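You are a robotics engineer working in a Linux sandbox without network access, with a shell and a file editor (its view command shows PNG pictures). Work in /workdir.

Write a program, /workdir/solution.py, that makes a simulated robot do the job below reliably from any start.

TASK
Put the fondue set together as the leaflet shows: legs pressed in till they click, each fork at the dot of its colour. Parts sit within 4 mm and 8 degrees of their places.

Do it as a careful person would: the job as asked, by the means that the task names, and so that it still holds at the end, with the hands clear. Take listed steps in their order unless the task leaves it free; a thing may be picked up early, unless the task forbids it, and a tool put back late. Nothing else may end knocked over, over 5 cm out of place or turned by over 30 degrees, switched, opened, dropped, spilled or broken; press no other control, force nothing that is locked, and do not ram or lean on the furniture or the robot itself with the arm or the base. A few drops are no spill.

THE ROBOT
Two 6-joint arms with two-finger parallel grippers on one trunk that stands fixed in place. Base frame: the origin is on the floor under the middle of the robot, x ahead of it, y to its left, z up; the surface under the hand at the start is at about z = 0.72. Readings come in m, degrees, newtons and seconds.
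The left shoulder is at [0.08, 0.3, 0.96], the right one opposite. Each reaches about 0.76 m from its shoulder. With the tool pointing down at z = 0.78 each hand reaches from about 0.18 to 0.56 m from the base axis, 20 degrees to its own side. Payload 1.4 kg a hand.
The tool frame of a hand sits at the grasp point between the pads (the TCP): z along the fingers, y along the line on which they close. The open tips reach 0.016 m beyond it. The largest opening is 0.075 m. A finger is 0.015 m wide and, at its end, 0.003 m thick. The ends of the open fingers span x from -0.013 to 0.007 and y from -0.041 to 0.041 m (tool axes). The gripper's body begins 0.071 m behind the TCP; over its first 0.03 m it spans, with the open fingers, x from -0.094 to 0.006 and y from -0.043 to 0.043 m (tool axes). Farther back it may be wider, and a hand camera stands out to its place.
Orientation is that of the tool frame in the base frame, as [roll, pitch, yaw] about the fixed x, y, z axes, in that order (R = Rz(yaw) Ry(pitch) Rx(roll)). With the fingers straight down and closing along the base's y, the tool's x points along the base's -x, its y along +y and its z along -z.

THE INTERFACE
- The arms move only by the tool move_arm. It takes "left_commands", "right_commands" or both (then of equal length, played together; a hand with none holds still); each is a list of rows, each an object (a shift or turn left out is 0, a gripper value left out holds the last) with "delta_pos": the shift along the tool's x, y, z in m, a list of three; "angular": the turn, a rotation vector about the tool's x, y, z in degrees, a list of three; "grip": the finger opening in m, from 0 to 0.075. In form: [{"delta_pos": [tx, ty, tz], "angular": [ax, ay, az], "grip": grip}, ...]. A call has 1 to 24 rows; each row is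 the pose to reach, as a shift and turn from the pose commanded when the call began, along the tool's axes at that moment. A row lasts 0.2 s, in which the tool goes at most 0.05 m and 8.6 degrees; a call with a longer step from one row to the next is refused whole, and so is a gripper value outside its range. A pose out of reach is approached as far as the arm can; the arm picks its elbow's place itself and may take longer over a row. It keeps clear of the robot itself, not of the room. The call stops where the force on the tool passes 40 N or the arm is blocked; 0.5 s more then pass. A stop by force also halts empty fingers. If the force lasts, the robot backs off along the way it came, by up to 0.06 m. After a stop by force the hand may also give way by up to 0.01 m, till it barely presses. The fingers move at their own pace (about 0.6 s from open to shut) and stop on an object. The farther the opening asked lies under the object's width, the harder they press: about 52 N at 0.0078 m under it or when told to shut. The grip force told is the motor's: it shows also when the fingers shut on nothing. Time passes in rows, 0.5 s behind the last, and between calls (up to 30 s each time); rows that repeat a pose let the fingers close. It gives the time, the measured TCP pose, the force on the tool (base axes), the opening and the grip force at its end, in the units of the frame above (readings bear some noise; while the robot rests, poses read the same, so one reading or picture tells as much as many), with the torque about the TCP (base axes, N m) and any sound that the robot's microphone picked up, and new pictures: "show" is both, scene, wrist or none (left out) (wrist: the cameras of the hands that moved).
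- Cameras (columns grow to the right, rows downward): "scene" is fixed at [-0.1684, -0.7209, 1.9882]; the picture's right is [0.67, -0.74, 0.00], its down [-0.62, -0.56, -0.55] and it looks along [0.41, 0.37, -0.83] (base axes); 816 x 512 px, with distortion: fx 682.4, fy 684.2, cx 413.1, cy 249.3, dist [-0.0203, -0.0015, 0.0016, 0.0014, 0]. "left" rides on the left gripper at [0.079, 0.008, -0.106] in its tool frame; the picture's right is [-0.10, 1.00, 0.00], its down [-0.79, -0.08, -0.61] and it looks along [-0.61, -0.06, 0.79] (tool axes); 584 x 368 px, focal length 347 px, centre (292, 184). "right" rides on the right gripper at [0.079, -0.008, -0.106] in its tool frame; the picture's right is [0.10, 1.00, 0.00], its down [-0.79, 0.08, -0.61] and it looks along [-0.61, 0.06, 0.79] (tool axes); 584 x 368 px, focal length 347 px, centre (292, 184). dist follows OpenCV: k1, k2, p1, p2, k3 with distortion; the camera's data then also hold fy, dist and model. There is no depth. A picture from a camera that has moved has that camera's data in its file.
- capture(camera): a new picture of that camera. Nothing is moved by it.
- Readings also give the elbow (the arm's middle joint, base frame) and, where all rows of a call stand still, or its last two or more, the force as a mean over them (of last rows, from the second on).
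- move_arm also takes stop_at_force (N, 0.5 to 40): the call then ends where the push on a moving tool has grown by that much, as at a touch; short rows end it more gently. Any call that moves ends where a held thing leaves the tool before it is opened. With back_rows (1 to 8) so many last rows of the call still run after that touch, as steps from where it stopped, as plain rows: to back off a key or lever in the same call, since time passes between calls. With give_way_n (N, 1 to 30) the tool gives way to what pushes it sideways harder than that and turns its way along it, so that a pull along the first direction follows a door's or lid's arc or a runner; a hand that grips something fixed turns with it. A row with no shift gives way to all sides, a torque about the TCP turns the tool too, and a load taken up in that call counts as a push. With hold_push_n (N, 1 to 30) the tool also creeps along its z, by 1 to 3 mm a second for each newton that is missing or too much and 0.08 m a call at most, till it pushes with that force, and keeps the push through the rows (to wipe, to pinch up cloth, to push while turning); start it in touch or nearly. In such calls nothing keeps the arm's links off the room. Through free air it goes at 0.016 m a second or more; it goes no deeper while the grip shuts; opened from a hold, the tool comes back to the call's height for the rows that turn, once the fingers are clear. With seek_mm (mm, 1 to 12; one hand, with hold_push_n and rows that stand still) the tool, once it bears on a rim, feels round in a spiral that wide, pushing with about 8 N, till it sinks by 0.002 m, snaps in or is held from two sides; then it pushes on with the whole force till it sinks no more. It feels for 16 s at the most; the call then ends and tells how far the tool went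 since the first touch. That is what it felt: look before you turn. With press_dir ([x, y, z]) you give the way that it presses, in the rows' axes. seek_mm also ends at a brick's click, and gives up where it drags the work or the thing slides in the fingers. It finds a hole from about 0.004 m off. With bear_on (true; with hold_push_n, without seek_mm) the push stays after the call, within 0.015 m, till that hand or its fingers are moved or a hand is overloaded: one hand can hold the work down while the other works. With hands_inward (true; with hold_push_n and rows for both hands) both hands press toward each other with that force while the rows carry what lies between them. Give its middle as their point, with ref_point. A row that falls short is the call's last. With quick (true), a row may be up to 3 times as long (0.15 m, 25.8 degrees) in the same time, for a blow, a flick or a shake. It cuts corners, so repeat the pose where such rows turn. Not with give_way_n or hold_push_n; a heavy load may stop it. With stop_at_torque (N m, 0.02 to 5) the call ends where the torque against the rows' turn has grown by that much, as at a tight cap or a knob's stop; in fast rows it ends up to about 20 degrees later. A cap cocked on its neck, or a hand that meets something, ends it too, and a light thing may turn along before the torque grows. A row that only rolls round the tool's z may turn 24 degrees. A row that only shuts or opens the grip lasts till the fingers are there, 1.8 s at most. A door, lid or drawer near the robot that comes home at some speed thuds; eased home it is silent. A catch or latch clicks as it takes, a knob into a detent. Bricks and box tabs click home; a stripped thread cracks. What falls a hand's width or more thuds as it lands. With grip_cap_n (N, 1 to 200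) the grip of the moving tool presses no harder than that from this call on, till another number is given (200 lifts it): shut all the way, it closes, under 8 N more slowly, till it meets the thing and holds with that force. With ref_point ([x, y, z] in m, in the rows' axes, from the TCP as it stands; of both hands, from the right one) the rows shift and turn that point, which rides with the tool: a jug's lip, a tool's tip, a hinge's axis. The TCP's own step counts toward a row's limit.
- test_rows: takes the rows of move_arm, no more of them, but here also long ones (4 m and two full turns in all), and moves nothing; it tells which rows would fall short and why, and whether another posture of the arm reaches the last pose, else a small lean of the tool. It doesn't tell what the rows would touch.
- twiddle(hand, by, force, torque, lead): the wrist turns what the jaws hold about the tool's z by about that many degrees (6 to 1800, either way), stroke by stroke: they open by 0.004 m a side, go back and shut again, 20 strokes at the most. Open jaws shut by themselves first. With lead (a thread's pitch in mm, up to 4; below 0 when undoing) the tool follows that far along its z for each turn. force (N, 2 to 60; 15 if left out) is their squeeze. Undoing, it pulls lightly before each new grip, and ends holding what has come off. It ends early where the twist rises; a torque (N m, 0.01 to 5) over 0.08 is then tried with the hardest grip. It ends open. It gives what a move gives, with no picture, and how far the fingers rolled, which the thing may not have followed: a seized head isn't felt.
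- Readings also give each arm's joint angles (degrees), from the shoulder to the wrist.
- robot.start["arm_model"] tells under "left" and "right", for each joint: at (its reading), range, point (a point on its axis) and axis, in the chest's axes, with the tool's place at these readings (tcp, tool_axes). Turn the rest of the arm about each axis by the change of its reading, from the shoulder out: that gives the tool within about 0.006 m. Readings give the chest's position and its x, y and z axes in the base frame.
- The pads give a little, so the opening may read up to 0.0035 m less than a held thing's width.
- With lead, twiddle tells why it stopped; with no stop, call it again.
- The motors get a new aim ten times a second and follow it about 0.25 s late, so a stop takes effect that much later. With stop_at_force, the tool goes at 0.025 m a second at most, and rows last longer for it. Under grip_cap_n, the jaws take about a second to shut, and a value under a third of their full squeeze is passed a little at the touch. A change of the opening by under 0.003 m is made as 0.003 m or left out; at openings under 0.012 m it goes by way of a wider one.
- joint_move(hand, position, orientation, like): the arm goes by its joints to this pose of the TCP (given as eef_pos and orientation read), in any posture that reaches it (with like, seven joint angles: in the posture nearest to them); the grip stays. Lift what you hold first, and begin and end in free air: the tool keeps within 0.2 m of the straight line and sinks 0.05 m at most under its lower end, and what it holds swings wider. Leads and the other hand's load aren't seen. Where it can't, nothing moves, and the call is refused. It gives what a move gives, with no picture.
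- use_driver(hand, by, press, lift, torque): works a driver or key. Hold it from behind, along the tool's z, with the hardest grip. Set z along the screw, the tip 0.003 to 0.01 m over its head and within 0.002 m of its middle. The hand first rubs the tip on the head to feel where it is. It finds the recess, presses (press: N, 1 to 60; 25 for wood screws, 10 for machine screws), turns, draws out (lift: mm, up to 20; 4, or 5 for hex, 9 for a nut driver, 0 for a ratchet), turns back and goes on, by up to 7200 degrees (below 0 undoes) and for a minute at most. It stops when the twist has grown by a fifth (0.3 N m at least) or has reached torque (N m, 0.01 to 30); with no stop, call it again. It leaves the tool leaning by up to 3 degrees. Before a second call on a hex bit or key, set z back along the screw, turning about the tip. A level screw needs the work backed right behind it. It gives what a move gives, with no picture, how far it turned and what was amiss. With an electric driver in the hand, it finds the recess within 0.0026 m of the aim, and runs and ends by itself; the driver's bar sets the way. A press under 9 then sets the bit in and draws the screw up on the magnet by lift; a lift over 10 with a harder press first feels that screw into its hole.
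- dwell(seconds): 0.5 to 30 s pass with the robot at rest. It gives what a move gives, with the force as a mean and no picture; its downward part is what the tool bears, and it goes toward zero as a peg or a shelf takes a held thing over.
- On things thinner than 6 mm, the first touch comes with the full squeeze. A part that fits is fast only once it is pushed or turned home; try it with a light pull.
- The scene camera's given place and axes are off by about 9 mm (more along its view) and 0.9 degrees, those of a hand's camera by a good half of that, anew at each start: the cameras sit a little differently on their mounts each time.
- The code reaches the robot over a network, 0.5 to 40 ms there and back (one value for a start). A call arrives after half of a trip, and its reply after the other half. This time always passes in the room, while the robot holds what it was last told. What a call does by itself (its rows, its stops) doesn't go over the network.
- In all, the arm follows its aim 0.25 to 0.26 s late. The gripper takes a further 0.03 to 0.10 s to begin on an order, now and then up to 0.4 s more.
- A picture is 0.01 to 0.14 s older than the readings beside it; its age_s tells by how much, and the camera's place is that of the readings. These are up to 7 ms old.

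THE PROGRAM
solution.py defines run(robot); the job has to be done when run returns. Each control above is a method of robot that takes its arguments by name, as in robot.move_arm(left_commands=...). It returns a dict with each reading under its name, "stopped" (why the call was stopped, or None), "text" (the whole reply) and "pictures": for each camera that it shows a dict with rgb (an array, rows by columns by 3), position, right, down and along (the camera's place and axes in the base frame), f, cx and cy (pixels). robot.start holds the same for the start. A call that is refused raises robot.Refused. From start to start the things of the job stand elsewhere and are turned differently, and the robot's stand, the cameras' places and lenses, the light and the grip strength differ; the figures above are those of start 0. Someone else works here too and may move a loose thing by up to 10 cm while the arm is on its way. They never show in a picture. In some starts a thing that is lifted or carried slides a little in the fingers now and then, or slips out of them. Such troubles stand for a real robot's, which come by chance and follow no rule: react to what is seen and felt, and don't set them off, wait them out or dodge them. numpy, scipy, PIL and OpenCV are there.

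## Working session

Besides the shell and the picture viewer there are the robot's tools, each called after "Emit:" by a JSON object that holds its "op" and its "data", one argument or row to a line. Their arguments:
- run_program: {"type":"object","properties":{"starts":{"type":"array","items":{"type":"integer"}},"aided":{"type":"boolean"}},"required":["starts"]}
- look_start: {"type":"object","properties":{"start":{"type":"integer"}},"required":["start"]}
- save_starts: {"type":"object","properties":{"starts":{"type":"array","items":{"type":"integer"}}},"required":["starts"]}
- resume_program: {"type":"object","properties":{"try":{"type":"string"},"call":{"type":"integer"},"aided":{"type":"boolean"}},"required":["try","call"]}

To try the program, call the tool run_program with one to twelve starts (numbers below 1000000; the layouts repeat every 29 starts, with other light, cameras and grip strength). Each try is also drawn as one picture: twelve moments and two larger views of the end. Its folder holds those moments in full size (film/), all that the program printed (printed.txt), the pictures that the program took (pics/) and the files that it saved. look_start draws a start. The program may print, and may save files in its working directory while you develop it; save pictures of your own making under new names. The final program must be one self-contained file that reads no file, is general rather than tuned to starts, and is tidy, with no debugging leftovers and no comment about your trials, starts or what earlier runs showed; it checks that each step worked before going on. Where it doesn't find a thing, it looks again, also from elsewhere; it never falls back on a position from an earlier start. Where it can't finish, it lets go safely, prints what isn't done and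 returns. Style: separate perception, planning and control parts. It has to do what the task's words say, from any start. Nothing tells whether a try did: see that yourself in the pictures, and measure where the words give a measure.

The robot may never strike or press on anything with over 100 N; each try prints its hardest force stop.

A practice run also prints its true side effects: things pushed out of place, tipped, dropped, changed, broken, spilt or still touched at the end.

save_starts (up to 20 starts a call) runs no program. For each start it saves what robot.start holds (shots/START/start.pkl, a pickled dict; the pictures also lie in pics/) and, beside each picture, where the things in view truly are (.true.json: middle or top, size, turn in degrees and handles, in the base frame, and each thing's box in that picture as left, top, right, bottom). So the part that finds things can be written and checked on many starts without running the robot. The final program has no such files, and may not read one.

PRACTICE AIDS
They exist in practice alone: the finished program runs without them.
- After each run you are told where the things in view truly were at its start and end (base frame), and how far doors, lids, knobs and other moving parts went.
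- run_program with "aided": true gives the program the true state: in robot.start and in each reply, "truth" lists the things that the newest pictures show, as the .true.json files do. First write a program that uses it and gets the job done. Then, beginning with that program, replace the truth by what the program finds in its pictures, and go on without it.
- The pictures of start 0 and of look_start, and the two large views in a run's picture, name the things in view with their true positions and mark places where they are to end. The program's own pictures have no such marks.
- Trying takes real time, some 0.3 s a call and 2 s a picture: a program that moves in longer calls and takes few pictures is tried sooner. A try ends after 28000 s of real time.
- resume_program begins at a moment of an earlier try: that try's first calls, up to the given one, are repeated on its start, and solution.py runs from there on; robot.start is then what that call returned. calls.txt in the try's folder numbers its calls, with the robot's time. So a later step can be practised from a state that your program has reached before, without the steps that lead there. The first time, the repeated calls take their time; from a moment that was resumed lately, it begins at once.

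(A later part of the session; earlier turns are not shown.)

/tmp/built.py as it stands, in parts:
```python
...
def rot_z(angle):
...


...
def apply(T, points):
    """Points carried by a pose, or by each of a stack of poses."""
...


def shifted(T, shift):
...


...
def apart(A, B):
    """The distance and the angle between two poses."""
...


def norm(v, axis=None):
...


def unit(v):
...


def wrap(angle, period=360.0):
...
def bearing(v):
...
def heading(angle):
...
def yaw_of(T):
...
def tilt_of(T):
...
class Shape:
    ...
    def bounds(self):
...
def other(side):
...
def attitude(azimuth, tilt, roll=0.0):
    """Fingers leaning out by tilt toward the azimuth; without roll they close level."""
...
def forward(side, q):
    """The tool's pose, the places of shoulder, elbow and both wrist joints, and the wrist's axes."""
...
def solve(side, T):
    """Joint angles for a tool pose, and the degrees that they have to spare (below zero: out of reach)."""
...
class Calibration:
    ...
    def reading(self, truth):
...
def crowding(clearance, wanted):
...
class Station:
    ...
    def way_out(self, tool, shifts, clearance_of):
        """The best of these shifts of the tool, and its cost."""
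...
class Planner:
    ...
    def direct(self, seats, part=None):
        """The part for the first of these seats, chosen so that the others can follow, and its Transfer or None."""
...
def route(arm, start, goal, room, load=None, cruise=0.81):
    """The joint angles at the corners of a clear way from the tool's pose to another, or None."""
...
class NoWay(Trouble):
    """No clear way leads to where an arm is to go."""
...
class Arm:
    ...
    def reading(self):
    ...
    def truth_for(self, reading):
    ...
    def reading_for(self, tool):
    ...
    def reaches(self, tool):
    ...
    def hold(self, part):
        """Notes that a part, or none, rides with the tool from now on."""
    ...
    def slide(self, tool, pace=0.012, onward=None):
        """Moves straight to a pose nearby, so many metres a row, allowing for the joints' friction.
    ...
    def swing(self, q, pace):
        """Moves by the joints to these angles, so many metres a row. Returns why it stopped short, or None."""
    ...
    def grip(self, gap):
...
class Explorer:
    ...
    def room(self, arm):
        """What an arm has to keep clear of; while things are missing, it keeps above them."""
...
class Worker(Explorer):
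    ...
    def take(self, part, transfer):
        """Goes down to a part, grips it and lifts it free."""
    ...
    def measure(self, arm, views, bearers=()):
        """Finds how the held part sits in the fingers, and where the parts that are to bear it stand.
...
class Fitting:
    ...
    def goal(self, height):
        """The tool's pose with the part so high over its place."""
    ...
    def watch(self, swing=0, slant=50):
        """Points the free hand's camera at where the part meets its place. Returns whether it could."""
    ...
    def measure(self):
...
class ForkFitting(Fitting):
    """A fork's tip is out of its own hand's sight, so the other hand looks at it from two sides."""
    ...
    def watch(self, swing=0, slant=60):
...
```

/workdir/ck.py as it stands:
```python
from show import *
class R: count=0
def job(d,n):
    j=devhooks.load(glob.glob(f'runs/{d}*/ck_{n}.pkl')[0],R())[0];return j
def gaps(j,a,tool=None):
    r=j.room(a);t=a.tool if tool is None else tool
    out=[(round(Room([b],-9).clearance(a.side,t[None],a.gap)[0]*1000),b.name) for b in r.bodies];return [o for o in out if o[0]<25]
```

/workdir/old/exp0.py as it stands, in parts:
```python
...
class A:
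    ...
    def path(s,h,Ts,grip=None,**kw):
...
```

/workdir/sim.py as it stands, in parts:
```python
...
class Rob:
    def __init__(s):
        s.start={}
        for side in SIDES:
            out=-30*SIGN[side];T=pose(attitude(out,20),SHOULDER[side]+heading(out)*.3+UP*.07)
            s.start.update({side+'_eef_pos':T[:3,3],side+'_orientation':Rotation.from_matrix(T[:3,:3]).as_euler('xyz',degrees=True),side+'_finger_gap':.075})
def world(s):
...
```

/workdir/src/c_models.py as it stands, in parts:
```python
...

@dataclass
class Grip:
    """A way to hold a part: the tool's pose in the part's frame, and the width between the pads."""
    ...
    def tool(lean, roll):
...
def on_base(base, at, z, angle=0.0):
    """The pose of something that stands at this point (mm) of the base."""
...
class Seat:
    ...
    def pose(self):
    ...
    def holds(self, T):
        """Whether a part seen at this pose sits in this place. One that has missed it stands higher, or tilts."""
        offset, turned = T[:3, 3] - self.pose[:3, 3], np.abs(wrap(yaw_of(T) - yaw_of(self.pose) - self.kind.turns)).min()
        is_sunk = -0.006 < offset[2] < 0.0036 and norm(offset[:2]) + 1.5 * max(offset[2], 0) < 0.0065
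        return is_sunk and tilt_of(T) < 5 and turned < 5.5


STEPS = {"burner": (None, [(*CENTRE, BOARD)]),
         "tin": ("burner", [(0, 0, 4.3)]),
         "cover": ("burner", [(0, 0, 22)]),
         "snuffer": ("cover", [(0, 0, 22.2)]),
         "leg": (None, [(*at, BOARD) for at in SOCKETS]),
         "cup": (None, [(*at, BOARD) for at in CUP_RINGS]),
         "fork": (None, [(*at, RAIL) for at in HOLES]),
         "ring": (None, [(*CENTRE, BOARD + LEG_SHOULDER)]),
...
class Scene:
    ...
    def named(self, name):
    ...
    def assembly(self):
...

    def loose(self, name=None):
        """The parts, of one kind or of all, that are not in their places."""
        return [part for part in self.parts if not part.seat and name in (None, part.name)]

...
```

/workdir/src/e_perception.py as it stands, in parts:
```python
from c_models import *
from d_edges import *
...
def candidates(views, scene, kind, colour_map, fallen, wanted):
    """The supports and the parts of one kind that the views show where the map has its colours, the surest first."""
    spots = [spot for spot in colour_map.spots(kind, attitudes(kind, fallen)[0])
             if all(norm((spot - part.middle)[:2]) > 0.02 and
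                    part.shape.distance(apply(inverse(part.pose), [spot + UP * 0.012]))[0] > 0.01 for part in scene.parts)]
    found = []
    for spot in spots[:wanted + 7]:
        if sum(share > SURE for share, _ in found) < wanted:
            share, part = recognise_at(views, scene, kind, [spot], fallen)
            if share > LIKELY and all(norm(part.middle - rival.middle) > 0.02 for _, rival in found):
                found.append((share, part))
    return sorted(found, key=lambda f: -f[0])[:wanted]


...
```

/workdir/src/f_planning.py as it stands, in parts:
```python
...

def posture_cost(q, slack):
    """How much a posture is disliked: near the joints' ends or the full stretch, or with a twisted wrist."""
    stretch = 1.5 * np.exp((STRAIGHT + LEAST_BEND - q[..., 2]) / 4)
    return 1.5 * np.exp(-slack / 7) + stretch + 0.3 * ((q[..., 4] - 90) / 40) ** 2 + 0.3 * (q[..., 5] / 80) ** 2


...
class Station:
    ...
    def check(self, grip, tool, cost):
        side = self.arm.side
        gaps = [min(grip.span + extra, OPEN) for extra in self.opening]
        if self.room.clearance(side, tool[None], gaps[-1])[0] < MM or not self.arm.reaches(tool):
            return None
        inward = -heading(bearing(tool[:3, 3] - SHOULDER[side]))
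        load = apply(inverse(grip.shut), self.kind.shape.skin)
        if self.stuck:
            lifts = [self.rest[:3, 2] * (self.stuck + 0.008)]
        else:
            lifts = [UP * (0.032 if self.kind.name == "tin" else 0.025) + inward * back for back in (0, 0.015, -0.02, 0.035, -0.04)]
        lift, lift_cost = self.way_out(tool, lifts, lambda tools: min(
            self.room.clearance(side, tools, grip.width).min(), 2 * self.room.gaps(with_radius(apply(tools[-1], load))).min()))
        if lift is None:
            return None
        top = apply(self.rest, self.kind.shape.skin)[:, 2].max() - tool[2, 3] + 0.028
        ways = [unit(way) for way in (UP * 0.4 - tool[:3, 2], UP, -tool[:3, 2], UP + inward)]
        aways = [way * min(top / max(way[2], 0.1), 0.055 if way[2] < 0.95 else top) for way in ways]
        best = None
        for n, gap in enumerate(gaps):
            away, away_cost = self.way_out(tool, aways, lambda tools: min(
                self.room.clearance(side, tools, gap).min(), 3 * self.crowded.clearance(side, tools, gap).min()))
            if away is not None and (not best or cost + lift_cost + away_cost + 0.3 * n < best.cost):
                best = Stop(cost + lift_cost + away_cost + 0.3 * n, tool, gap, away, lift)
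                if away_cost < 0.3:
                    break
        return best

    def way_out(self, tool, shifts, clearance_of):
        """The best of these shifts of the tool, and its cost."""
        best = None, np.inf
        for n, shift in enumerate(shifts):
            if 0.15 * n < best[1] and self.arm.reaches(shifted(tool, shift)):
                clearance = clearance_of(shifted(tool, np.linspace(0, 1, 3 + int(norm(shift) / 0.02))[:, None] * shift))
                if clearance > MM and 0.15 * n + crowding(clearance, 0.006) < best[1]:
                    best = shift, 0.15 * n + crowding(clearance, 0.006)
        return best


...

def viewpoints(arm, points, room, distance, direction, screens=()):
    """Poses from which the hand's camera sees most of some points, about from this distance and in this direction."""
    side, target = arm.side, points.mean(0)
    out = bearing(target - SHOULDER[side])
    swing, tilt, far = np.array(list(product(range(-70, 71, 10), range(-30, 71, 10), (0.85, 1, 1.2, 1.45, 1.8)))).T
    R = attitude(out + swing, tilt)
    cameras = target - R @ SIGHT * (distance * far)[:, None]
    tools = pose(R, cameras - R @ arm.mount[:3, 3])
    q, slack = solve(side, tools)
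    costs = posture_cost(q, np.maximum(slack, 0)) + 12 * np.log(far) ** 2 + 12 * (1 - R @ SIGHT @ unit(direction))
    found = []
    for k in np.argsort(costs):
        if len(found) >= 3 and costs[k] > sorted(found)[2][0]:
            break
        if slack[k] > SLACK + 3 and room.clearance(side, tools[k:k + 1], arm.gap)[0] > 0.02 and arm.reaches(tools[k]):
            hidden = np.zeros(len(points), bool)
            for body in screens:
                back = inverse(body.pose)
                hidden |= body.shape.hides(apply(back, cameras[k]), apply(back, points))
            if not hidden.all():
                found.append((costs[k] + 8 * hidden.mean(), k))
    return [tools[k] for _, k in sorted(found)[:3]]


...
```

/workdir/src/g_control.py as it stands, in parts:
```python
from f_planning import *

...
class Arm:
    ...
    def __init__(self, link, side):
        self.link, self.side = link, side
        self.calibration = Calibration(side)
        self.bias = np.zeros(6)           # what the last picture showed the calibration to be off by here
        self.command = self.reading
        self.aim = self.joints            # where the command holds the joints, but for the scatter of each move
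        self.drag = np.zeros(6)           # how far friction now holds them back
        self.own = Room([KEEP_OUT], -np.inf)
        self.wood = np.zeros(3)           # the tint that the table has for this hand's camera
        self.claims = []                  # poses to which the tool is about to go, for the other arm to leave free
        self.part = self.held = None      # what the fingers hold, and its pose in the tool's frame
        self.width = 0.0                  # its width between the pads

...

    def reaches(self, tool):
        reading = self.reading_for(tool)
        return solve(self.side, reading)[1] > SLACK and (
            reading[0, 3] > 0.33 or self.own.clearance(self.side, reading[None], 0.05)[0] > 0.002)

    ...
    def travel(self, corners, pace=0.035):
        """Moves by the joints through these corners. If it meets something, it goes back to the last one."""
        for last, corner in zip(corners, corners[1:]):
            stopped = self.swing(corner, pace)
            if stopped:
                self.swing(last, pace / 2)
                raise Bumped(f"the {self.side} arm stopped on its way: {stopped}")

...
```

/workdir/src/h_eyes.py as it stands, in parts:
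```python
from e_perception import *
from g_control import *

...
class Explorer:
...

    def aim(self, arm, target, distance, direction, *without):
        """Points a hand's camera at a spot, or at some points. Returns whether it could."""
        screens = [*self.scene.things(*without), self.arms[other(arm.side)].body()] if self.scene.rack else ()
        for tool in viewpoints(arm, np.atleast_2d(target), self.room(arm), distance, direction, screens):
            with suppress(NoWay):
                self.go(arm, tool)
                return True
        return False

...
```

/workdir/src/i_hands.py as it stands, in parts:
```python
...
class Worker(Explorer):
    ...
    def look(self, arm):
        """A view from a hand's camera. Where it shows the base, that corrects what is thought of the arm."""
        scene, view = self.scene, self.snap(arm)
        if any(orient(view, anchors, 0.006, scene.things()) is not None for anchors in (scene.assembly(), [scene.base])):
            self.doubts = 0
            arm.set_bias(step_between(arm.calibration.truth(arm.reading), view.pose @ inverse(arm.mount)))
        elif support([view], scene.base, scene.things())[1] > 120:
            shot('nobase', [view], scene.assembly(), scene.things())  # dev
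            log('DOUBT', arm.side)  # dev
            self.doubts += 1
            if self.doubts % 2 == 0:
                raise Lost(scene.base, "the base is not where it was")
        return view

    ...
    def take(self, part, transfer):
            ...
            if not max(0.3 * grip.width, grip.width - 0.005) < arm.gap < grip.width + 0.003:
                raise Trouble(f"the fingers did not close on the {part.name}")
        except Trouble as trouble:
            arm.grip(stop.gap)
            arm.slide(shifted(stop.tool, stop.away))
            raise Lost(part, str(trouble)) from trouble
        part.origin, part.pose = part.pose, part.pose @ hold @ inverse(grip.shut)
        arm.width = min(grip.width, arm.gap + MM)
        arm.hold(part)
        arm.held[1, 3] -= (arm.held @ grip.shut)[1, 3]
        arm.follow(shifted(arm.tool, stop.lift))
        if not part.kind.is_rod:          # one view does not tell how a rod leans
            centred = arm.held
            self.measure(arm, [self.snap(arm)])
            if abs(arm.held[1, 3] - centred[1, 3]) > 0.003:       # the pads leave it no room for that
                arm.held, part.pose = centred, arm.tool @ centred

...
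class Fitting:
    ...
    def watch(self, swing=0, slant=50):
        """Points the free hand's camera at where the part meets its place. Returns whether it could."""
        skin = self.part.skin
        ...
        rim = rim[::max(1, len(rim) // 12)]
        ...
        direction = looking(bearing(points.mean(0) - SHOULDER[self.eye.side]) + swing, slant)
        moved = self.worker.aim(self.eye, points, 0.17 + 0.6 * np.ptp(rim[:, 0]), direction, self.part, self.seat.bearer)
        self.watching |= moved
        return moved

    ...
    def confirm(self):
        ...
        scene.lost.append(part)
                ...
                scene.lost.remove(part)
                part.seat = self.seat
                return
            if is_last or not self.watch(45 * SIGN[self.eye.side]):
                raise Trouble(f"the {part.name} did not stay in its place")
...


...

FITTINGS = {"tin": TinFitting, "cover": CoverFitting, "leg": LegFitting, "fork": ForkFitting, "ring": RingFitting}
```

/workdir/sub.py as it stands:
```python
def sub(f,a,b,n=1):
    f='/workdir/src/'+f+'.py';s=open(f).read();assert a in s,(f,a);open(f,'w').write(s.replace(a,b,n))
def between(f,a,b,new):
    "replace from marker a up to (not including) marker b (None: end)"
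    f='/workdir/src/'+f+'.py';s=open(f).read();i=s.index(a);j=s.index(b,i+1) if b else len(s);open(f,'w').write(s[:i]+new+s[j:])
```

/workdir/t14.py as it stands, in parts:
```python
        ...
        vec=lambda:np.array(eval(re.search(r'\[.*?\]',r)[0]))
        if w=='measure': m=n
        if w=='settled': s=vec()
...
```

```bash
cd /workdir && rm -rf /tmp/src_030 && cp -r runs/030_start117/src /tmp/src_030; cat > /tmp/e2.py <<'E'
import sys;sys.path.insert(0,'/workdir')
from sub import *
# wider baseline
sub('f_planning','''def viewpoints(arm, points, room, distance, direction, screens=()):
    """Poses from which the hand's camera sees most of some points, about from this distance and in this direction."""''',
'''def viewpoints(arm, points, room, distance, direction, screens=(), unlike=None):
    """Poses from which the hand's camera sees most of some points, about from this distance and in this direction.

    With unlike, the place of another view, they are chosen to be well to the side of that.
    """''')
sub('f_planning','''    found = []
    for k in np.argsort(costs):
        if len(found) >= 3''','''    if unlike is not None:
        costs += 6 * np.exp(-(wrap(bearing(cameras - target) - bearing(unlike - target)) / 22) ** 2)
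    found = []
    for k in np.argsort(costs):
        if len(found) >= 3''')
sub('h_eyes','''    def aim(self, arm, target, distance, direction, *without):''','''    def aim(self, arm, target, distance, direction, *without, unlike=None):''')
sub('h_eyes','''        for tool in viewpoints(arm, np.atleast_2d(target), self.room(arm), distance, direction, screens):
            with suppress(NoWay):
                self.go(arm, tool)
                return True
''','''        for tool in viewpoints(arm, np.atleast_2d(target), self.room(arm), distance, direction, screens, unlike):
            with suppress(NoWay):
                if all(apart(tool, barred)[0] > 0.05 for barred in arm.barred):
                    self.go(arm, tool)
                    return True
''')
sub('g_control','''        self.part = self.held = None  ''','''        self.barred = []                  # poses on the way to which it has met something
        self.part = self.held = None  ''')
sub('g_control','''                self.swing(last, pace / 2)
''','''                self.barred.append(self.truth_for(forward(self.side, corners[-1])[0]))
                self.swing(last, pace / 2)
''')
sub('i_hands','''        moved = self.worker.aim(self.eye, points, 0.17 + 0.6 * np.ptp(rim[:, 0]), direction, self.part, self.seat.bearer)
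''','''        moved = self.worker.aim(self.eye, points, 0.17 + 0.6 * np.ptp(rim[:, 0]), direction, self.part, self.seat.bearer,
                                unlike=(self.eye.tool @ self.eye.mount)[:3, 3] if self.watching else None)
''')
sub('i_hands','''"""Points the free hand's camera at where the part meets its place. Returns whether it could."""''','''"""Points the free hand's camera, from a new side, at where the part meets its place. Returns whether it could."""''')
# strain at the end of a way out; own clearance with the true opening
sub('f_planning','''def posture_cost(q, slack):
    """How much a posture is disliked: near the joints' ends or the full stretch, or with a twisted wrist."""
    stretch = 1.5 * np.exp((STRAIGHT + LEAST_BEND - q[..., 2]) / 4)
    return 1.5 * np.exp(-slack / 7) + stretch + 0.3 *''','''def strain(q, slack):
    """How near a posture is to the joints' ends or to the full stretch."""
    return np.exp(-slack / 7) + np.exp((STRAIGHT + LEAST_BEND - q[..., 2]) / 4)


def posture_cost(q, slack):
    """How much a posture is disliked: strained, or with a twisted wrist."""
    return 1.5 * strain(q, slack) + 0.3 *''')
between('f_planning','    def way_out(','@dataclass\nclass Transfer','''    def way_out(self, tool, gap, shifts, clearance_of):
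        """The best of these shifts of the tool, and its cost."""
        best = None, np.inf
        for n, shift in enumerate(shifts):
            if 0.15 * n < best[1] and self.arm.reaches(shifted(tool, shift), gap):
                clearance = clearance_of(shifted(tool, np.linspace(0, 1, 3 + int(norm(shift) / 0.02))[:, None] * shift))
                cost = 0.15 * n + crowding(clearance, 0.006)
                if norm(shift) > 0.07:
                    cost += strain(*solve(self.arm.side, self.arm.reading_for(shifted(tool, shift))))
                if clearance > MM and cost < best[1]:
                    best = shift, cost
        return best


''')
sub('f_planning','self.way_out(tool, lifts,','self.way_out(tool, grip.width, lifts,')
sub('f_planning','self.way_out(tool, aways,','self.way_out(tool, gap, aways,')
sub('f_planning','not self.arm.reaches(tool):\n            return None','not self.arm.reaches(tool, gaps[-1]):\n            return None')
sub('f_planning','> 0.02 and arm.reaches(tools[k]):','> 0.02 and arm.reaches(tools[k], arm.gap):')
sub('g_control','def reaches(self, tool):','def reaches(self, tool, gap=0.05):')
sub('g_control','self.own.clearance(self.side, reading[None], 0.05)[0] > 0.002','self.own.clearance(self.side, reading[None], gap)[0] > 0.002')
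# seated parts keep to what their places allow; forks are no anchors
sub('c_models','''        return is_sunk and tilt_of(T) < 5 and turned < 5.5
''','''        return is_sunk and tilt_of(T) < 5 and turned < 5.5

    def snug(self, T):
        """The pose nearest to T that the play of this place allows; only a fork can lean in it."""
        middle = UP * self.kind.shape.bounds[:, 2].mean()
        offset = apply(T, middle) - apply(self.pose, middle)
        aside = unit(offset[:2]) * min(norm(offset[:2]), 1.2 * self.kind.play)
        level = pose(rot_z(yaw_of(T)), self.pose[:3, 3] + np.r_[aside, np.clip(offset[2], -0.003, 0.002)])
        return T if self.kind.name == "fork" else level
''')
sub('c_models','''    def loose(self, name=None):''','''    def landmarks(self):
        """The base and the parts that stand still on it."""
        return [body for body in self.assembly() if body.name != "fork"]

    def loose(self, name=None):''')
sub('i_hands','for anchors in (scene.assembly(), [scene.base])','for anchors in (scene.landmarks(), [scene.base])')
sub('i_hands','''            arm.hold(part)
        log('measure\'''','''            arm.hold(part)
            for body in bearers:
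                body.pose = body.seat.snug(body.pose)
        log('measure\'''')
sub('i_hands','''                part.seat = self.seat
                return
''','''                part.seat, part.pose = self.seat, self.seat.snug(part.pose)
                return
''')
sub('i_hands','''FITTINGS = {"tin": TinFitting, "cover": CoverFitting, "leg": LegFitting, "fork": ForkFitting, "ring": RingFitting}''',
'''class GuardFitting(Fitting):
    """The guard has much play in the pot, so it is brought to the middle once it is in."""

    def lower(self):
        is_down = super().lower()
        for _ in range(2):
            middle = (self.seat.pose + on_base(self.seat.base, CENTRE, 0))[:3, 3] / 2
            miss = (middle - self.part.place) * (1, 1, 0)
            if is_down and norm(miss) > MM:
                self.arm.slide(shifted(self.arm.tool, miss * min(1.0, 0.0025 / norm(miss)) + UP * 0.0004))
                is_down = self.measure()
                log('centred', miss / MM, self.offset / MM)  # dev
        return is_down


FITTINGS = {"tin": TinFitting, "cover": CoverFitting, "leg": LegFitting, "fork": ForkFitting, "ring": RingFitting,
            "guard": GuardFitting}''')
E
python3 /tmp/e2.py; cat > t15.py <<'E'
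from ck import *
import time
class FakeJob: pass
def place(arm,tool):
    r=arm.reading_for(tool);arm.link.reply=dict(arm.link.reply);arm.link.reply[arm.side+'_eef_pos']=r[:3,3];arm.link.reply[arm.side+'_orientation']=Rotation.from_matrix(r[:3,:3]).as_euler('xyz',degrees=True)
    if arm.part: arm.part.pose=arm.tool@arm.held
for d in sys.argv[1:]:
    L=open(glob.glob(f'runs/{d}/log.txt')[0]).read();n=int(re.findall(r'\[(\d+)\] CHECKPOINT placed',L[:L.index('==== fork')])[-1])
    j=job(d,n);sc=j.scene
    for a in j.arms.values(): a.barred=[];a.bias=np.zeros(6)
    seats=sorted(sc.seats('fork'),key=lambda s:-s.at[1]);forks=sc.named('fork');out=[]
    def go(arm,tool):
        if route(arm,arm.tool,tool,j.room(arm),None if not arm.part else apply(arm.held,arm.part.shape.skin)) is None: raise NoWay('x')
        place(arm,tool)
    j.go=go
    for seat,k in zip(seats,[3,0,5,1,4,2]):
        seat.wants=forks[k];part,tr=j.planner.direct([seat]);arm=j.arms[tr.side];eye=j.arms[other(tr.side)]
        place(eye,pose(attitude(-30*SIGN[eye.side],20),SHOULDER[eye.side]+heading(-30*SIGN[eye.side])*.3+UP*.07))
        place(arm,tr.take.tool);arm.hold(part);arm.link.reply[arm.side+'_finger_gap']=.013
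        f=ForkFitting(j,arm,seat,tr.leave);place(arm,f.goal(seat.clear+.008));arm.claims=[tr.leave.tool,shifted(tr.leave.tool,tr.leave.away)];az=[]
        for _ in range(4):
            ok=f.watch();c=(eye.tool@eye.mount)[:3,3];v=seat.pose[:3,3]-c;az.append(f'{bearing(v):.0f}/{norm(v)*1000:.0f}'+('' if ok else '!'))
        out.append(f'l{180-tilt_of(tr.take.tool):.0f} c{tr.cost:.1f} '+' '.join(az));arm.hold(None);arm.claims=[];part.pose,part.seat=seat.pose,seat
    print(d,*out,sep='\n   ',flush=True)
E
(python3 t15.py 030_start117 030_start140 > /tmp/a.txt 2>&1 & python3 t15.py 030_start118 030_start135 > /tmp/b.txt 2>&1; wait); cat /tmp/a.txt /tmp/b.txt
```

```text
030_start117
   l40 c0.6 -60/212 -30/255 -70/212 -30/255
   l40 c0.1 -62/212 -22/250 -72/212 -32/255
   l30 c0.6 -65/259 -25/315 -75/259 -35/250
   l40 c0.1 -57/255 -27/316 -57/255 -27/316
   l40 c0.1 -59/255 -29/315 -59/255 -29/315
   l40 c0.1 -61/255 -31/315 -61/255 -31/315
030_start140
   l60 c1.3 -57/212 -17/320 -57/212 -17/320
   l55 c0.4 -60/212 -10/315 -60/212 -10/315
   l55 c1.2 -53/259 -12/315 -63/259 -22/251
   l50 c0.2 -55/259 -15/311 -55/259 -15/311
   l50 c0.3 -58/259 -28/320 -58/259 -28/320
   l50 c0.2 -60/255 -20/316 -60/255 -20/316
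030_start118
   l50 c0.9 -62/212 -22/251 -62/212 -22/251
   l50 c0.2 -55/212 -25/251 -55/212 -25/251
   l50 c0.9 -57/259 -27/320 -57/259 -27/320
   l40 c0.1 -39/255 -19/316 -59/324 -19/316
   l40 c0.1 -41/255 -21/316 -61/324 -21/316
   l40 c0.1 -43/255 -13/311 -43/255 -13/311
030_start135
   l55 c1.0 -51/212 -21/320 -61/212 -21/320
   l50 c0.2 -54/212 -14/316 -64/212 -24/251
   l50 c1.0 -56/259 -16/311 -66/259 -26/315
   l50 c0.2 -59/259 -19/311 -59/259 -19/311
   l40 c0.2 -61/255 -31/315 -61/255 -31/315
   l40 c0.1 -63/259 -33/315 -63/259 -33/315
```

```bash
cd /workdir && (timeout 560 python3 sim.py 1 3 4 7 8 10 12 14 15 16 18 > /tmp/sa.txt 2>&1 & timeout 560 python3 sim.py 19 21 23 24 25 26 27 28 17 2 > /tmp/sb.txt 2>&1; wait); cat /tmp/sa.txt /tmp/sb.txt | sed -E 's/ by \[[^]]*\] [0-9]+//g' | cut -c1-200
```

```text
1 22s  [0. 0. 0.]
3 29s haul [-20.  20.] | cover 4.3/2.1 w60 l54 | snuffer 2.4/1.9 w15 l8 [-20.  20.   0.]
4 28s cup 2.2/1.2 w53 l57 [0. 0. 0.]
7 30s  [0. 0. 0.]
8 26s haul [-28.  28.] | haul [ 23. -23.] [-6.  6.  0.]
10 31s haul [-45.  23.] | haul [ 38. -19.] [-7.  4.  0.]
12 35s  [0. 0. 0.]
14 23s burner 3.2/1.5 w52 l54 [0. 0. 0.]
15 27s haul [-32.   0.] [-32.   0.   0.]
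16 35s haul [-24.  24.] | park cup 0.6/0.4 w53 l33 [490. 134.] | cup 2.5/1.9 w5 l40 [-24.  24.   0.]
18 22s cup 2.4/1.2 w53 l57 [0. 0. 0.]
19 23s haul [-92.   0.] | haul [84.  0.] [-8.  0.  0.]
21 31s haul [-52.   0.] | park cup 0.8/0.5 w53 l50 [550. 148.] | haul [44.  0.] [-8.  0.  0.]
23 20s cup 3.5/2.5 w5 l50 [0. 0. 0.]
24 29s haul [-71. -24.] | park cup 3.5/2.5 w5 l50 [520. 186.] | haul [64. 21.] [-8. -3.  0.]
25 26s haul [-52.   0.] | haul [44.  0.] [-8.  0.  0.]
26 28s haul [ 0. 40.] | burner 3.7/1.3 w52 l50 | haul [  0. -32.] [0. 8. 0.]
27 27s  [0. 0. 0.]
28 27s haul [-112.    0.] | park cup 2.2/1.3 w53 l44 [ 460. -300.] | haul [104.   0.] [-8.  0.  0.]
17 16s cup 2.7/1.2 w53 l57 [0. 0. 0.]
2 27s haul [-92.   0.] | haul [84.  0.] [-8.  0.  0.]
```

Emit:
{"op": "run_program", "data": {
  "starts": [119,130,142,132,137,124]
}}

```text
start 119: the program ran to its end; ended at 155 s after 72 calls; force stops 0; side effects: none; picture: runs/031_start119/film.png
truly, at the start (base frame, m): fondue base middle [0.435, -0.11, 0.799], turned -90.0 degrees; fondue burner middle [0.627, -0.2, 0.741], turned 163.0 degrees; fuel tin middle [0.448, -0.316, 0.747], turned 20.0 degrees; burner cover middle [0.682, -0.043, 0.733], turned -49.0 degrees; flame snuffer middle [0.243, -0.205, 0.737], turned -112.0 degrees; pot ring middle [0.295, -0.43, 0.736], turned -86.0 degrees; fondue pot middle [0.449, 0.346, 0.767], turned -179.0 degrees; splash guard middle [0.52, -0.43, 0.741], turned -90.0 degrees; sauce cup middle [0.246, 0.128, 0.744], turned -96.0 degrees; sauce cup middle [0.391, 0.115, 0.746], turned -90.0 degrees; sauce cup middle [0.467, 0.13, 0.746], turned -165.0 degrees; sauce cup middle [0.686, 0.15, 0.737], turned 177.0 degrees; red fondue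 fork middle [0.413, -0.537, 0.835], turned -90.0 degrees; orange fondue fork middle [0.305, -0.537, 0.835], turned -90.0 degrees; yellow fondue fork middle [0.485, -0.537, 0.835], turned -90.0 degrees; green fondue fork middle [0.341, -0.537, 0.835], turned -90.0 degrees
truly, at the end (base frame, m): fondue base middle [0.435, -0.11, 0.799], turned -90.0 degrees; fondue burner middle [0.627, -0.2, 0.741], turned 163.0 degrees; fuel tin middle [0.448, -0.316, 0.747], turned 20.0 degrees; burner cover middle [0.682, -0.043, 0.733], turned -49.0 degrees; flame snuffer middle [0.243, -0.205, 0.737], turned -112.0 degrees; pot ring middle [0.295, -0.43, 0.736], turned -86.0 degrees; fondue pot middle [0.449, 0.346, 0.767], turned -179.0 degrees; splash guard middle [0.52, -0.43, 0.741], turned -90.0 degrees; sauce cup middle [0.246, 0.128, 0.744], turned -96.0 degrees; sauce cup middle [0.467, 0.13, 0.746], turned -165.0 degrees; sauce cup middle [0.686, 0.15, 0.737], turned 177.0 degrees; red fondue fork middle [0.413, -0.537, 0.835], turned -90.0 degrees; orange fondue fork middle [0.305, -0.537, 0.835], turned -90.0 degrees; yellow fondue fork middle [0.485, -0.537, 0.835], turned -90.0 degrees; green fondue fork middle [0.341, -0.537, 0.835], turned -90.0 degrees; blue fondue fork middle [0.449, -0.537, 0.835], turned -90.0 degrees
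Giving up: not to be seen: snuffer.
Not in place: 1 x burner, 1 x tin, 1 x cover, 1 x snuffer, 3 x leg, 4 x cup, 6 x fork, 1 x ring, 1 x pot, 1 x guard.

start 130: the program ran to its end; ended at 549 s after 320 calls; force stops 0; side effects: none; picture: runs/031_start130/film.png
truly, at the start (base frame, m): fondue base middle [0.435, -0.11, 0.799], turned -90.0 degrees; fondue burner middle [0.685, -0.073, 0.735], turned -83.0 degrees; fuel tin middle [0.246, -0.158, 0.745], turned -96.0 degrees; burner cover middle [0.47, -0.31, 0.742], turned -90.0 degrees; flame snuffer middle [0.263, -0.3, 0.742], turned -95.0 degrees; pot ring middle [0.342, -0.425, 0.736], turned -90.0 degrees; fondue pot middle [0.377, 0.255, 0.767], turned 90.0 degrees; splash guard middle [0.52, -0.43, 0.741], turned -90.0 degrees; sauce cup middle [0.305, 0.115, 0.746], turned -90.0 degrees; sauce cup middle [0.391, 0.115, 0.746], turned -90.0 degrees; sauce cup middle [0.705, 0.316, 0.737], turned -164.0 degrees; sauce cup middle [0.651, 0.159, 0.737], turned 155.0 degrees; red fondue fork middle [0.413, -0.537, 0.835], turned -90.0 degrees; orange fondue fork middle [0.305, -0.537, 0.835], turned -90.0 degrees; yellow fondue fork middle [0.485, -0.537, 0.835], turned -90.0 degrees; green fondue fork middle [0.341, -0.537, 0.835], turned -90.0 degrees
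truly, at the end (base frame, m): fondue base middle [0.436, -0.11, 0.799], turned -90.0 degrees; fondue burner middle [0.417, -0.109, 0.762], turned -103.0 degrees; burner cover middle [0.416, -0.109, 0.782], turned -53.0 degrees; pot ring middle [0.343, -0.425, 0.736], turned -90.0 degrees; fondue pot middle [0.377, 0.255, 0.767], turned 90.0 degrees; splash guard middle [0.52, -0.43, 0.741], turned -90.0 degrees; sauce cup middle [0.305, 0.115, 0.746], turned -90.0 degrees; sauce cup middle [0.391, 0.115, 0.746], turned -90.0 degrees; sauce cup middle [0.705, 0.316, 0.737], turned -164.0 degrees; sauce cup middle [0.651, 0.159, 0.737], turned 155.0 degrees; red fondue fork middle [0.413, -0.537, 0.835], turned -90.0 degrees; orange fondue fork middle [0.305, -0.537, 0.835], turned -90.0 degrees; yellow fondue fork middle [0.485, -0.537, 0.835], turned -90.0 degrees; green fondue fork middle [0.341, -0.537, 0.835], turned -90.0 degrees; blue fondue fork middle [0.449, -0.537, 0.835], turned -90.0 degrees; white fondue fork middle [0.377, -0.537, 0.835], turned -90.0 degrees
Trying again: the leg slipped out of the fingers.
Trying again: there is no way to take the leg.
Trying again: there is no way to take the leg.
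Trying again: there is no way to take the leg.
Giving up: there is no way to take the leg.
Not in place: 2 x leg, 4 x cup, 6 x fork, 1 x ring, 1 x pot, 1 x guard.

start 142: the program ran to its end; ended at 1515 s after 1029 calls; force stops 0; side effects: none; picture: runs/031_start142/film.png
truly, at the start (base frame, m): fondue base middle [0.434, -0.108, 0.799], turned -90.0 degrees; fondue burner middle [0.652, -0.081, 0.735], turned 78.0 degrees; fuel tin middle [0.244, -0.107, 0.744], turned 163.0 degrees; burner cover middle [0.469, -0.308, 0.742], turned -90.0 degrees; flame snuffer middle [0.379, -0.308, 0.742], turned -90.0 degrees; pot ring middle [0.353, -0.421, 0.736], turned 92.0 degrees; fondue pot middle [0.397, 0.299, 0.767], turned -175.0 degrees; splash guard middle [0.519, -0.428, 0.741], turned -90.0 degrees; sauce cup middle [0.304, 0.117, 0.746], turned -90.0 degrees; sauce cup middle [0.41, 0.127, 0.746], turned -62.0 degrees; sauce cup middle [0.693, 0.205, 0.737], turned 93.0 degrees; sauce cup middle [0.622, 0.114, 0.744], turned 109.0 degrees; red fondue fork middle [0.412, -0.535, 0.835], turned -90.0 degrees; orange fondue fork middle [0.304, -0.535, 0.835], turned -90.0 degrees; yellow fondue fork middle [0.484, -0.535, 0.835], turned -90.0 degrees; green fondue fork middle [0.34, -0.535, 0.835], turned -90.0 degrees
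truly, at the end (base frame, m): fondue base middle [0.432, -0.1, 0.799], turned -76.0 degrees; fondue burner middle [0.414, -0.105, 0.762], turned 47.0 degrees; burner cover middle [0.414, -0.105, 0.782], turned -65.0 degrees; flame snuffer middle [0.413, -0.104, 0.803], turned -55.0 degrees; pot ring middle [0.411, -0.116, 0.839], turned 164.0 degrees; fondue pot middle [0.373, -0.096, 0.876], turned -102.0 degrees; splash guard middle [0.414, -0.105, 0.92], turned -41.0 degrees; sauce cup middle [0.441, -0.214, 0.764], turned -143.0 degrees; sauce cup middle [0.386, 0.005, 0.764], turned -50.0 degrees; sauce cup middle [0.358, -0.236, 0.764], turned 50.0 degrees; sauce cup middle [0.303, -0.016, 0.764], turned 66.0 degrees; red fondue fork middle [0.531, 0.017, 0.853], turned 24.0 degrees; orange fondue fork middle [0.548, -0.053, 0.853], turned -17.0 degrees; yellow fondue fork middle [0.54, -0.018, 0.853], turned 23.0 degrees; green fondue fork middle [0.557, -0.088, 0.853], turned -26.0 degrees; blue fondue fork middle [0.565, -0.123, 0.853], turned -37.0 degrees
Trying again: the snuffer is not where it was.
The fondue set is put together.

start 132: the program ran to its end; ended at 1912 s after 1366 calls; force stops 0; side effects: none; picture: runs/031_start132/film.png
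truly, at the start (base frame, m): fondue base middle [0.435, -0.16, 0.799], turned -90.0 degrees; fondue burner middle [0.56, -0.36, 0.744], turned -90.0 degrees; fuel tin middle [0.262, -0.363, 0.747], turned 93.0 degrees; burner cover middle [0.47, -0.36, 0.742], turned -90.0 degrees; flame snuffer middle [0.324, -0.367, 0.742], turned 93.0 degrees; pot ring middle [0.342, -0.475, 0.736], turned -90.0 degrees; fondue pot middle [0.433, 0.309, 0.765], turned -68.0 degrees; splash guard middle [0.52, -0.48, 0.741], turned -90.0 degrees; sauce cup middle [0.274, 0.09, 0.746], turned 147.0 degrees; sauce cup middle [0.421, 0.045, 0.746], turned 139.0 degrees; sauce cup middle [0.634, -0.221, 0.742], turned -92.0 degrees; sauce cup middle [0.753, 0.174, 0.737], turned 95.0 degrees; red fondue fork middle [0.413, -0.587, 0.835], turned -90.0 degrees; orange fondue fork middle [0.305, -0.587, 0.835], turned -90.0 degrees; yellow fondue fork middle [0.485, -0.587, 0.835], turned -90.0 degrees; green fondue fork middle [0.341, -0.587, 0.835], turned -90.0 degrees
truly, at the end (base frame, m): fondue base middle [0.43, -0.151, 0.799], turned -84.0 degrees; pot ring middle [0.343, -0.475, 0.736], turned -90.0 degrees; fondue pot middle [0.433, 0.31, 0.765], turned -68.0 degrees; splash guard middle [0.52, -0.48, 0.741], turned -90.0 degrees; sauce cup middle [0.338, -0.274, 0.764], turned 94.0 degrees; sauce cup middle [0.399, -0.041, 0.764], turned -74.0 degrees; sauce cup middle [0.314, -0.049, 0.764], turned -9.0 degrees; red fondue fork middle [0.544, -0.048, 0.853], turned 25.0 degrees; orange fondue fork middle [0.547, -0.085, 0.853], turned -35.0 degrees; yellow fondue fork middle [0.551, -0.121, 0.853], turned 7.0 degrees; green fondue fork middle [0.555, -0.156,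 0.853], turned -35.0 degrees; blue fondue fork middle [0.559, -0.192, 0.853], turned -14.0 degrees; white fondue fork middle [0.477, 0.176, 0.735], turned -110.0 degrees; stand leg middle [0.372, -0.098, 0.796], turned -135.0 degrees; stand leg middle [0.48, -0.146, 0.796], turned -125.0 degrees; small soap dish middle [0.485, 0.48, 0.732], turned -90.0 degrees
Trying again: the fork does not go into its place.
Trying again: the fork is not where it was.
Trying again: there is no way to take the fork.
Trying again: there is no way to take the fork.
Trying again: there is no way to take the fork.
Giving up: there is no way to take the fork.
Not in place: 1 x fork, 1 x ring, 1 x pot, 1 x guard.

start 137: the program ran to its end; ended at 1513 s after 1062 calls; force stops 0; side effects: none; picture: runs/031_start137/film.png
truly, at the start (base frame, m): fondue base middle [0.43, -0.092, 0.799], turned -90.0 degrees; fondue burner middle [0.588, -0.299, 0.744], turned 92.0 degrees; fuel tin middle [0.296, -0.293, 0.747], turned -90.0 degrees; burner cover middle [0.466, -0.292, 0.742], turned -90.0 degrees; flame snuffer middle [0.237, -0.163, 0.737], turned 161.0 degrees; pot ring middle [0.339, -0.407, 0.736], turned -90.0 degrees; fondue pot middle [0.395, 0.293, 0.767], turned 80.0 degrees; splash guard middle [0.545, -0.427, 0.741], turned -1.0 degrees; sauce cup middle [0.276, 0.122, 0.746], turned 72.0 degrees; sauce cup middle [0.422, 0.126, 0.746], turned 20.0 degrees; sauce cup middle [0.664, -0.064, 0.737], turned 120.0 degrees; sauce cup middle [0.731, 0.208, 0.737], turned -81.0 degrees; red fondue fork middle [0.41, -0.519, 0.835], turned -90.0 degrees; orange fondue fork middle [0.302, -0.52, 0.835], turned -90.0 degrees; yellow fondue fork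 middle [0.482, -0.519, 0.835], turned -90.0 degrees; green fondue fork middle [0.338, -0.519, 0.835], turned -90.0 degrees
truly, at the end (base frame, m): fondue base middle [0.431, -0.092, 0.799], turned -90.0 degrees; fondue burner middle [0.413, -0.093, 0.762], turned 123.0 degrees; burner cover middle [0.412, -0.093, 0.782], turned -68.0 degrees; pot ring middle [0.426, -0.091, 0.839], turned -89.0 degrees; fondue pot middle [0.377, -0.074, 0.876], turned -117.0 degrees; splash guard middle [0.415, -0.093, 0.92], turned 46.0 degrees; sauce cup middle [0.412, -0.205, 0.764], turned 2.0 degrees; sauce cup middle [0.411, 0.021, 0.764], turned 19.0 degrees; sauce cup middle [0.326, -0.207, 0.764], turned -150.0 degrees; red fondue fork middle [0.554, -0.001, 0.853], turned 30.0 degrees; orange fondue fork middle [0.554, -0.037, 0.853], turned -19.0 degrees; yellow fondue fork middle [0.554, -0.073, 0.853], turned 10.0 degrees; green fondue fork middle [0.554, -0.109, 0.853], turned -26.0 degrees; blue fondue fork middle [0.554, -0.146, 0.853], turned -51.0 degrees; white fondue fork middle [0.555, -0.182, 0.853], turned -40.0 degrees; stand leg middle [0.378, -0.034, 0.796], turned -130.0 degrees
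Trying again: the cover is not where it was.
The fondue set is put together.

start 124: the program ran to its end; ended at 1693 s after 1084 calls; force stops 0; side effects: none; picture: runs/031_start124/film.png
truly, at the start (base frame, m): fondue base middle [0.424, -0.115, 0.799], turned -91.0 degrees; fondue burner middle [0.617, -0.16, 0.741], turned 71.0 degrees; fuel tin middle [0.287, -0.314, 0.747], turned -91.0 degrees; burner cover middle [0.457, -0.315, 0.742], turned -91.0 degrees; flame snuffer middle [0.367, -0.314, 0.742], turned -91.0 degrees; pot ring middle [0.328, -0.429, 0.736], turned -91.0 degrees; fondue pot middle [0.37, 0.251, 0.767], turned 89.0 degrees; splash guard middle [0.505, -0.436, 0.741], turned -91.0 degrees; sauce cup middle [0.276, 0.102, 0.746], turned 29.0 degrees; sauce cup middle [0.364, 0.136, 0.746], turned 163.0 degrees; sauce cup middle [0.7, 0.122, 0.737], turned -167.0 degrees; sauce cup middle [0.737, 0.268, 0.737], turned 130.0 degrees; red fondue fork middle [0.397, -0.542, 0.835], turned -91.0 degrees; orange fondue fork middle [0.289, -0.541, 0.835], turned -91.0 degrees; yellow fondue fork middle [0.469, -0.543, 0.835], turned -91.0 degrees; green fondue fork middle [0.325, -0.541, 0.835], turned -91.0 degrees
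truly, at the end (base frame, m): fondue base middle [0.415, -0.106, 0.799], turned -90.0 degrees; fondue burner middle [0.396, -0.106, 0.762], turned 79.0 degrees; burner cover middle [0.397, -0.106, 0.782], turned -65.0 degrees; flame snuffer middle [0.397, -0.106, 0.803], turned -61.0 degrees; pot ring middle [0.411, -0.106, 0.839], turned -90.0 degrees; fondue pot middle [0.36, -0.089, 0.876], turned -116.0 degrees; splash guard middle [0.399, -0.107, 0.92], turned -39.0 degrees; sauce cup middle [0.396, -0.22, 0.764], turned -9.0 degrees; sauce cup middle [0.396, 0.006, 0.764], turned 163.0 degrees; sauce cup middle [0.31, -0.22, 0.764], turned 150.0 degrees; sauce cup middle [0.311, 0.008, 0.764], turned 85.0 degrees; red fondue fork middle [0.539, -0.018, 0.853], turned 19.0 degrees; orange fondue fork middle [0.539, -0.053, 0.853], turned -21.0 degrees; yellow fondue fork middle [0.539, -0.09, 0.853], turned 20.0 degrees; green fondue fork middle [0.539, -0.125, 0.853], turned -41.0 degrees; blue fondue fork middle [0.538, -0.162, 0.853], turned -51.0 degrees
Trying again: the cover slipped out of the fingers.
Trying again: the cover slipped out of the fingers.
Trying again: the fork slipped out of the fingers.
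Trying again: the right arm stopped on its way: stopped in row 1 (right hand): the held thing left the tool; the commanded pose is now the measured one.
The fondue set is put together.
```

```bash
cd /workdir; ls; wc -l src/*; cat src/devcfg.py; ls runs | tail -12
```

```text
__pycache__
build.py
ck.py
d2.py
d3.py
d4.py
d5.py
d6.py
d7.py
d8.py
d9.py
dev.py
devsolution.py
devworld.py
diag.py
fs.py
kin0.py
layouts.py
lg
mont.py
old
pics
runs
rw
s1.txt
s2.txt
shots
show.py
sim.py
solution.py
src
start0
sub.py
t1.py
t10.py
t11.py
t12.py
t13.py
t14.py
t15.py
t2.py
t3.py
t6.py
t8.py
t9.py
tip.py
tools.py
v
      0 src/__pycache__
    321 src/a_geometry.py
    248 src/b_arm.py
    348 src/c_models.py
    206 src/d_edges.py
      2 src/devcfg.py
     51 src/devhooks.py
    335 src/e_perception.py
    434 src/f_planning.py
    259 src/g_control.py
    189 src/h_eyes.py
      7 src/head.txt
    457 src/i_hands.py
    246 src/j_job.py
   3103 total
RESUME=None
STOP=None
029_start115
030_start117
030_start118
030_start135
030_start140
030_start144
031_start119
031_start124
031_start130
031_start132
031_start137
031_start142wc: src/__pycache__: Is a directory
```

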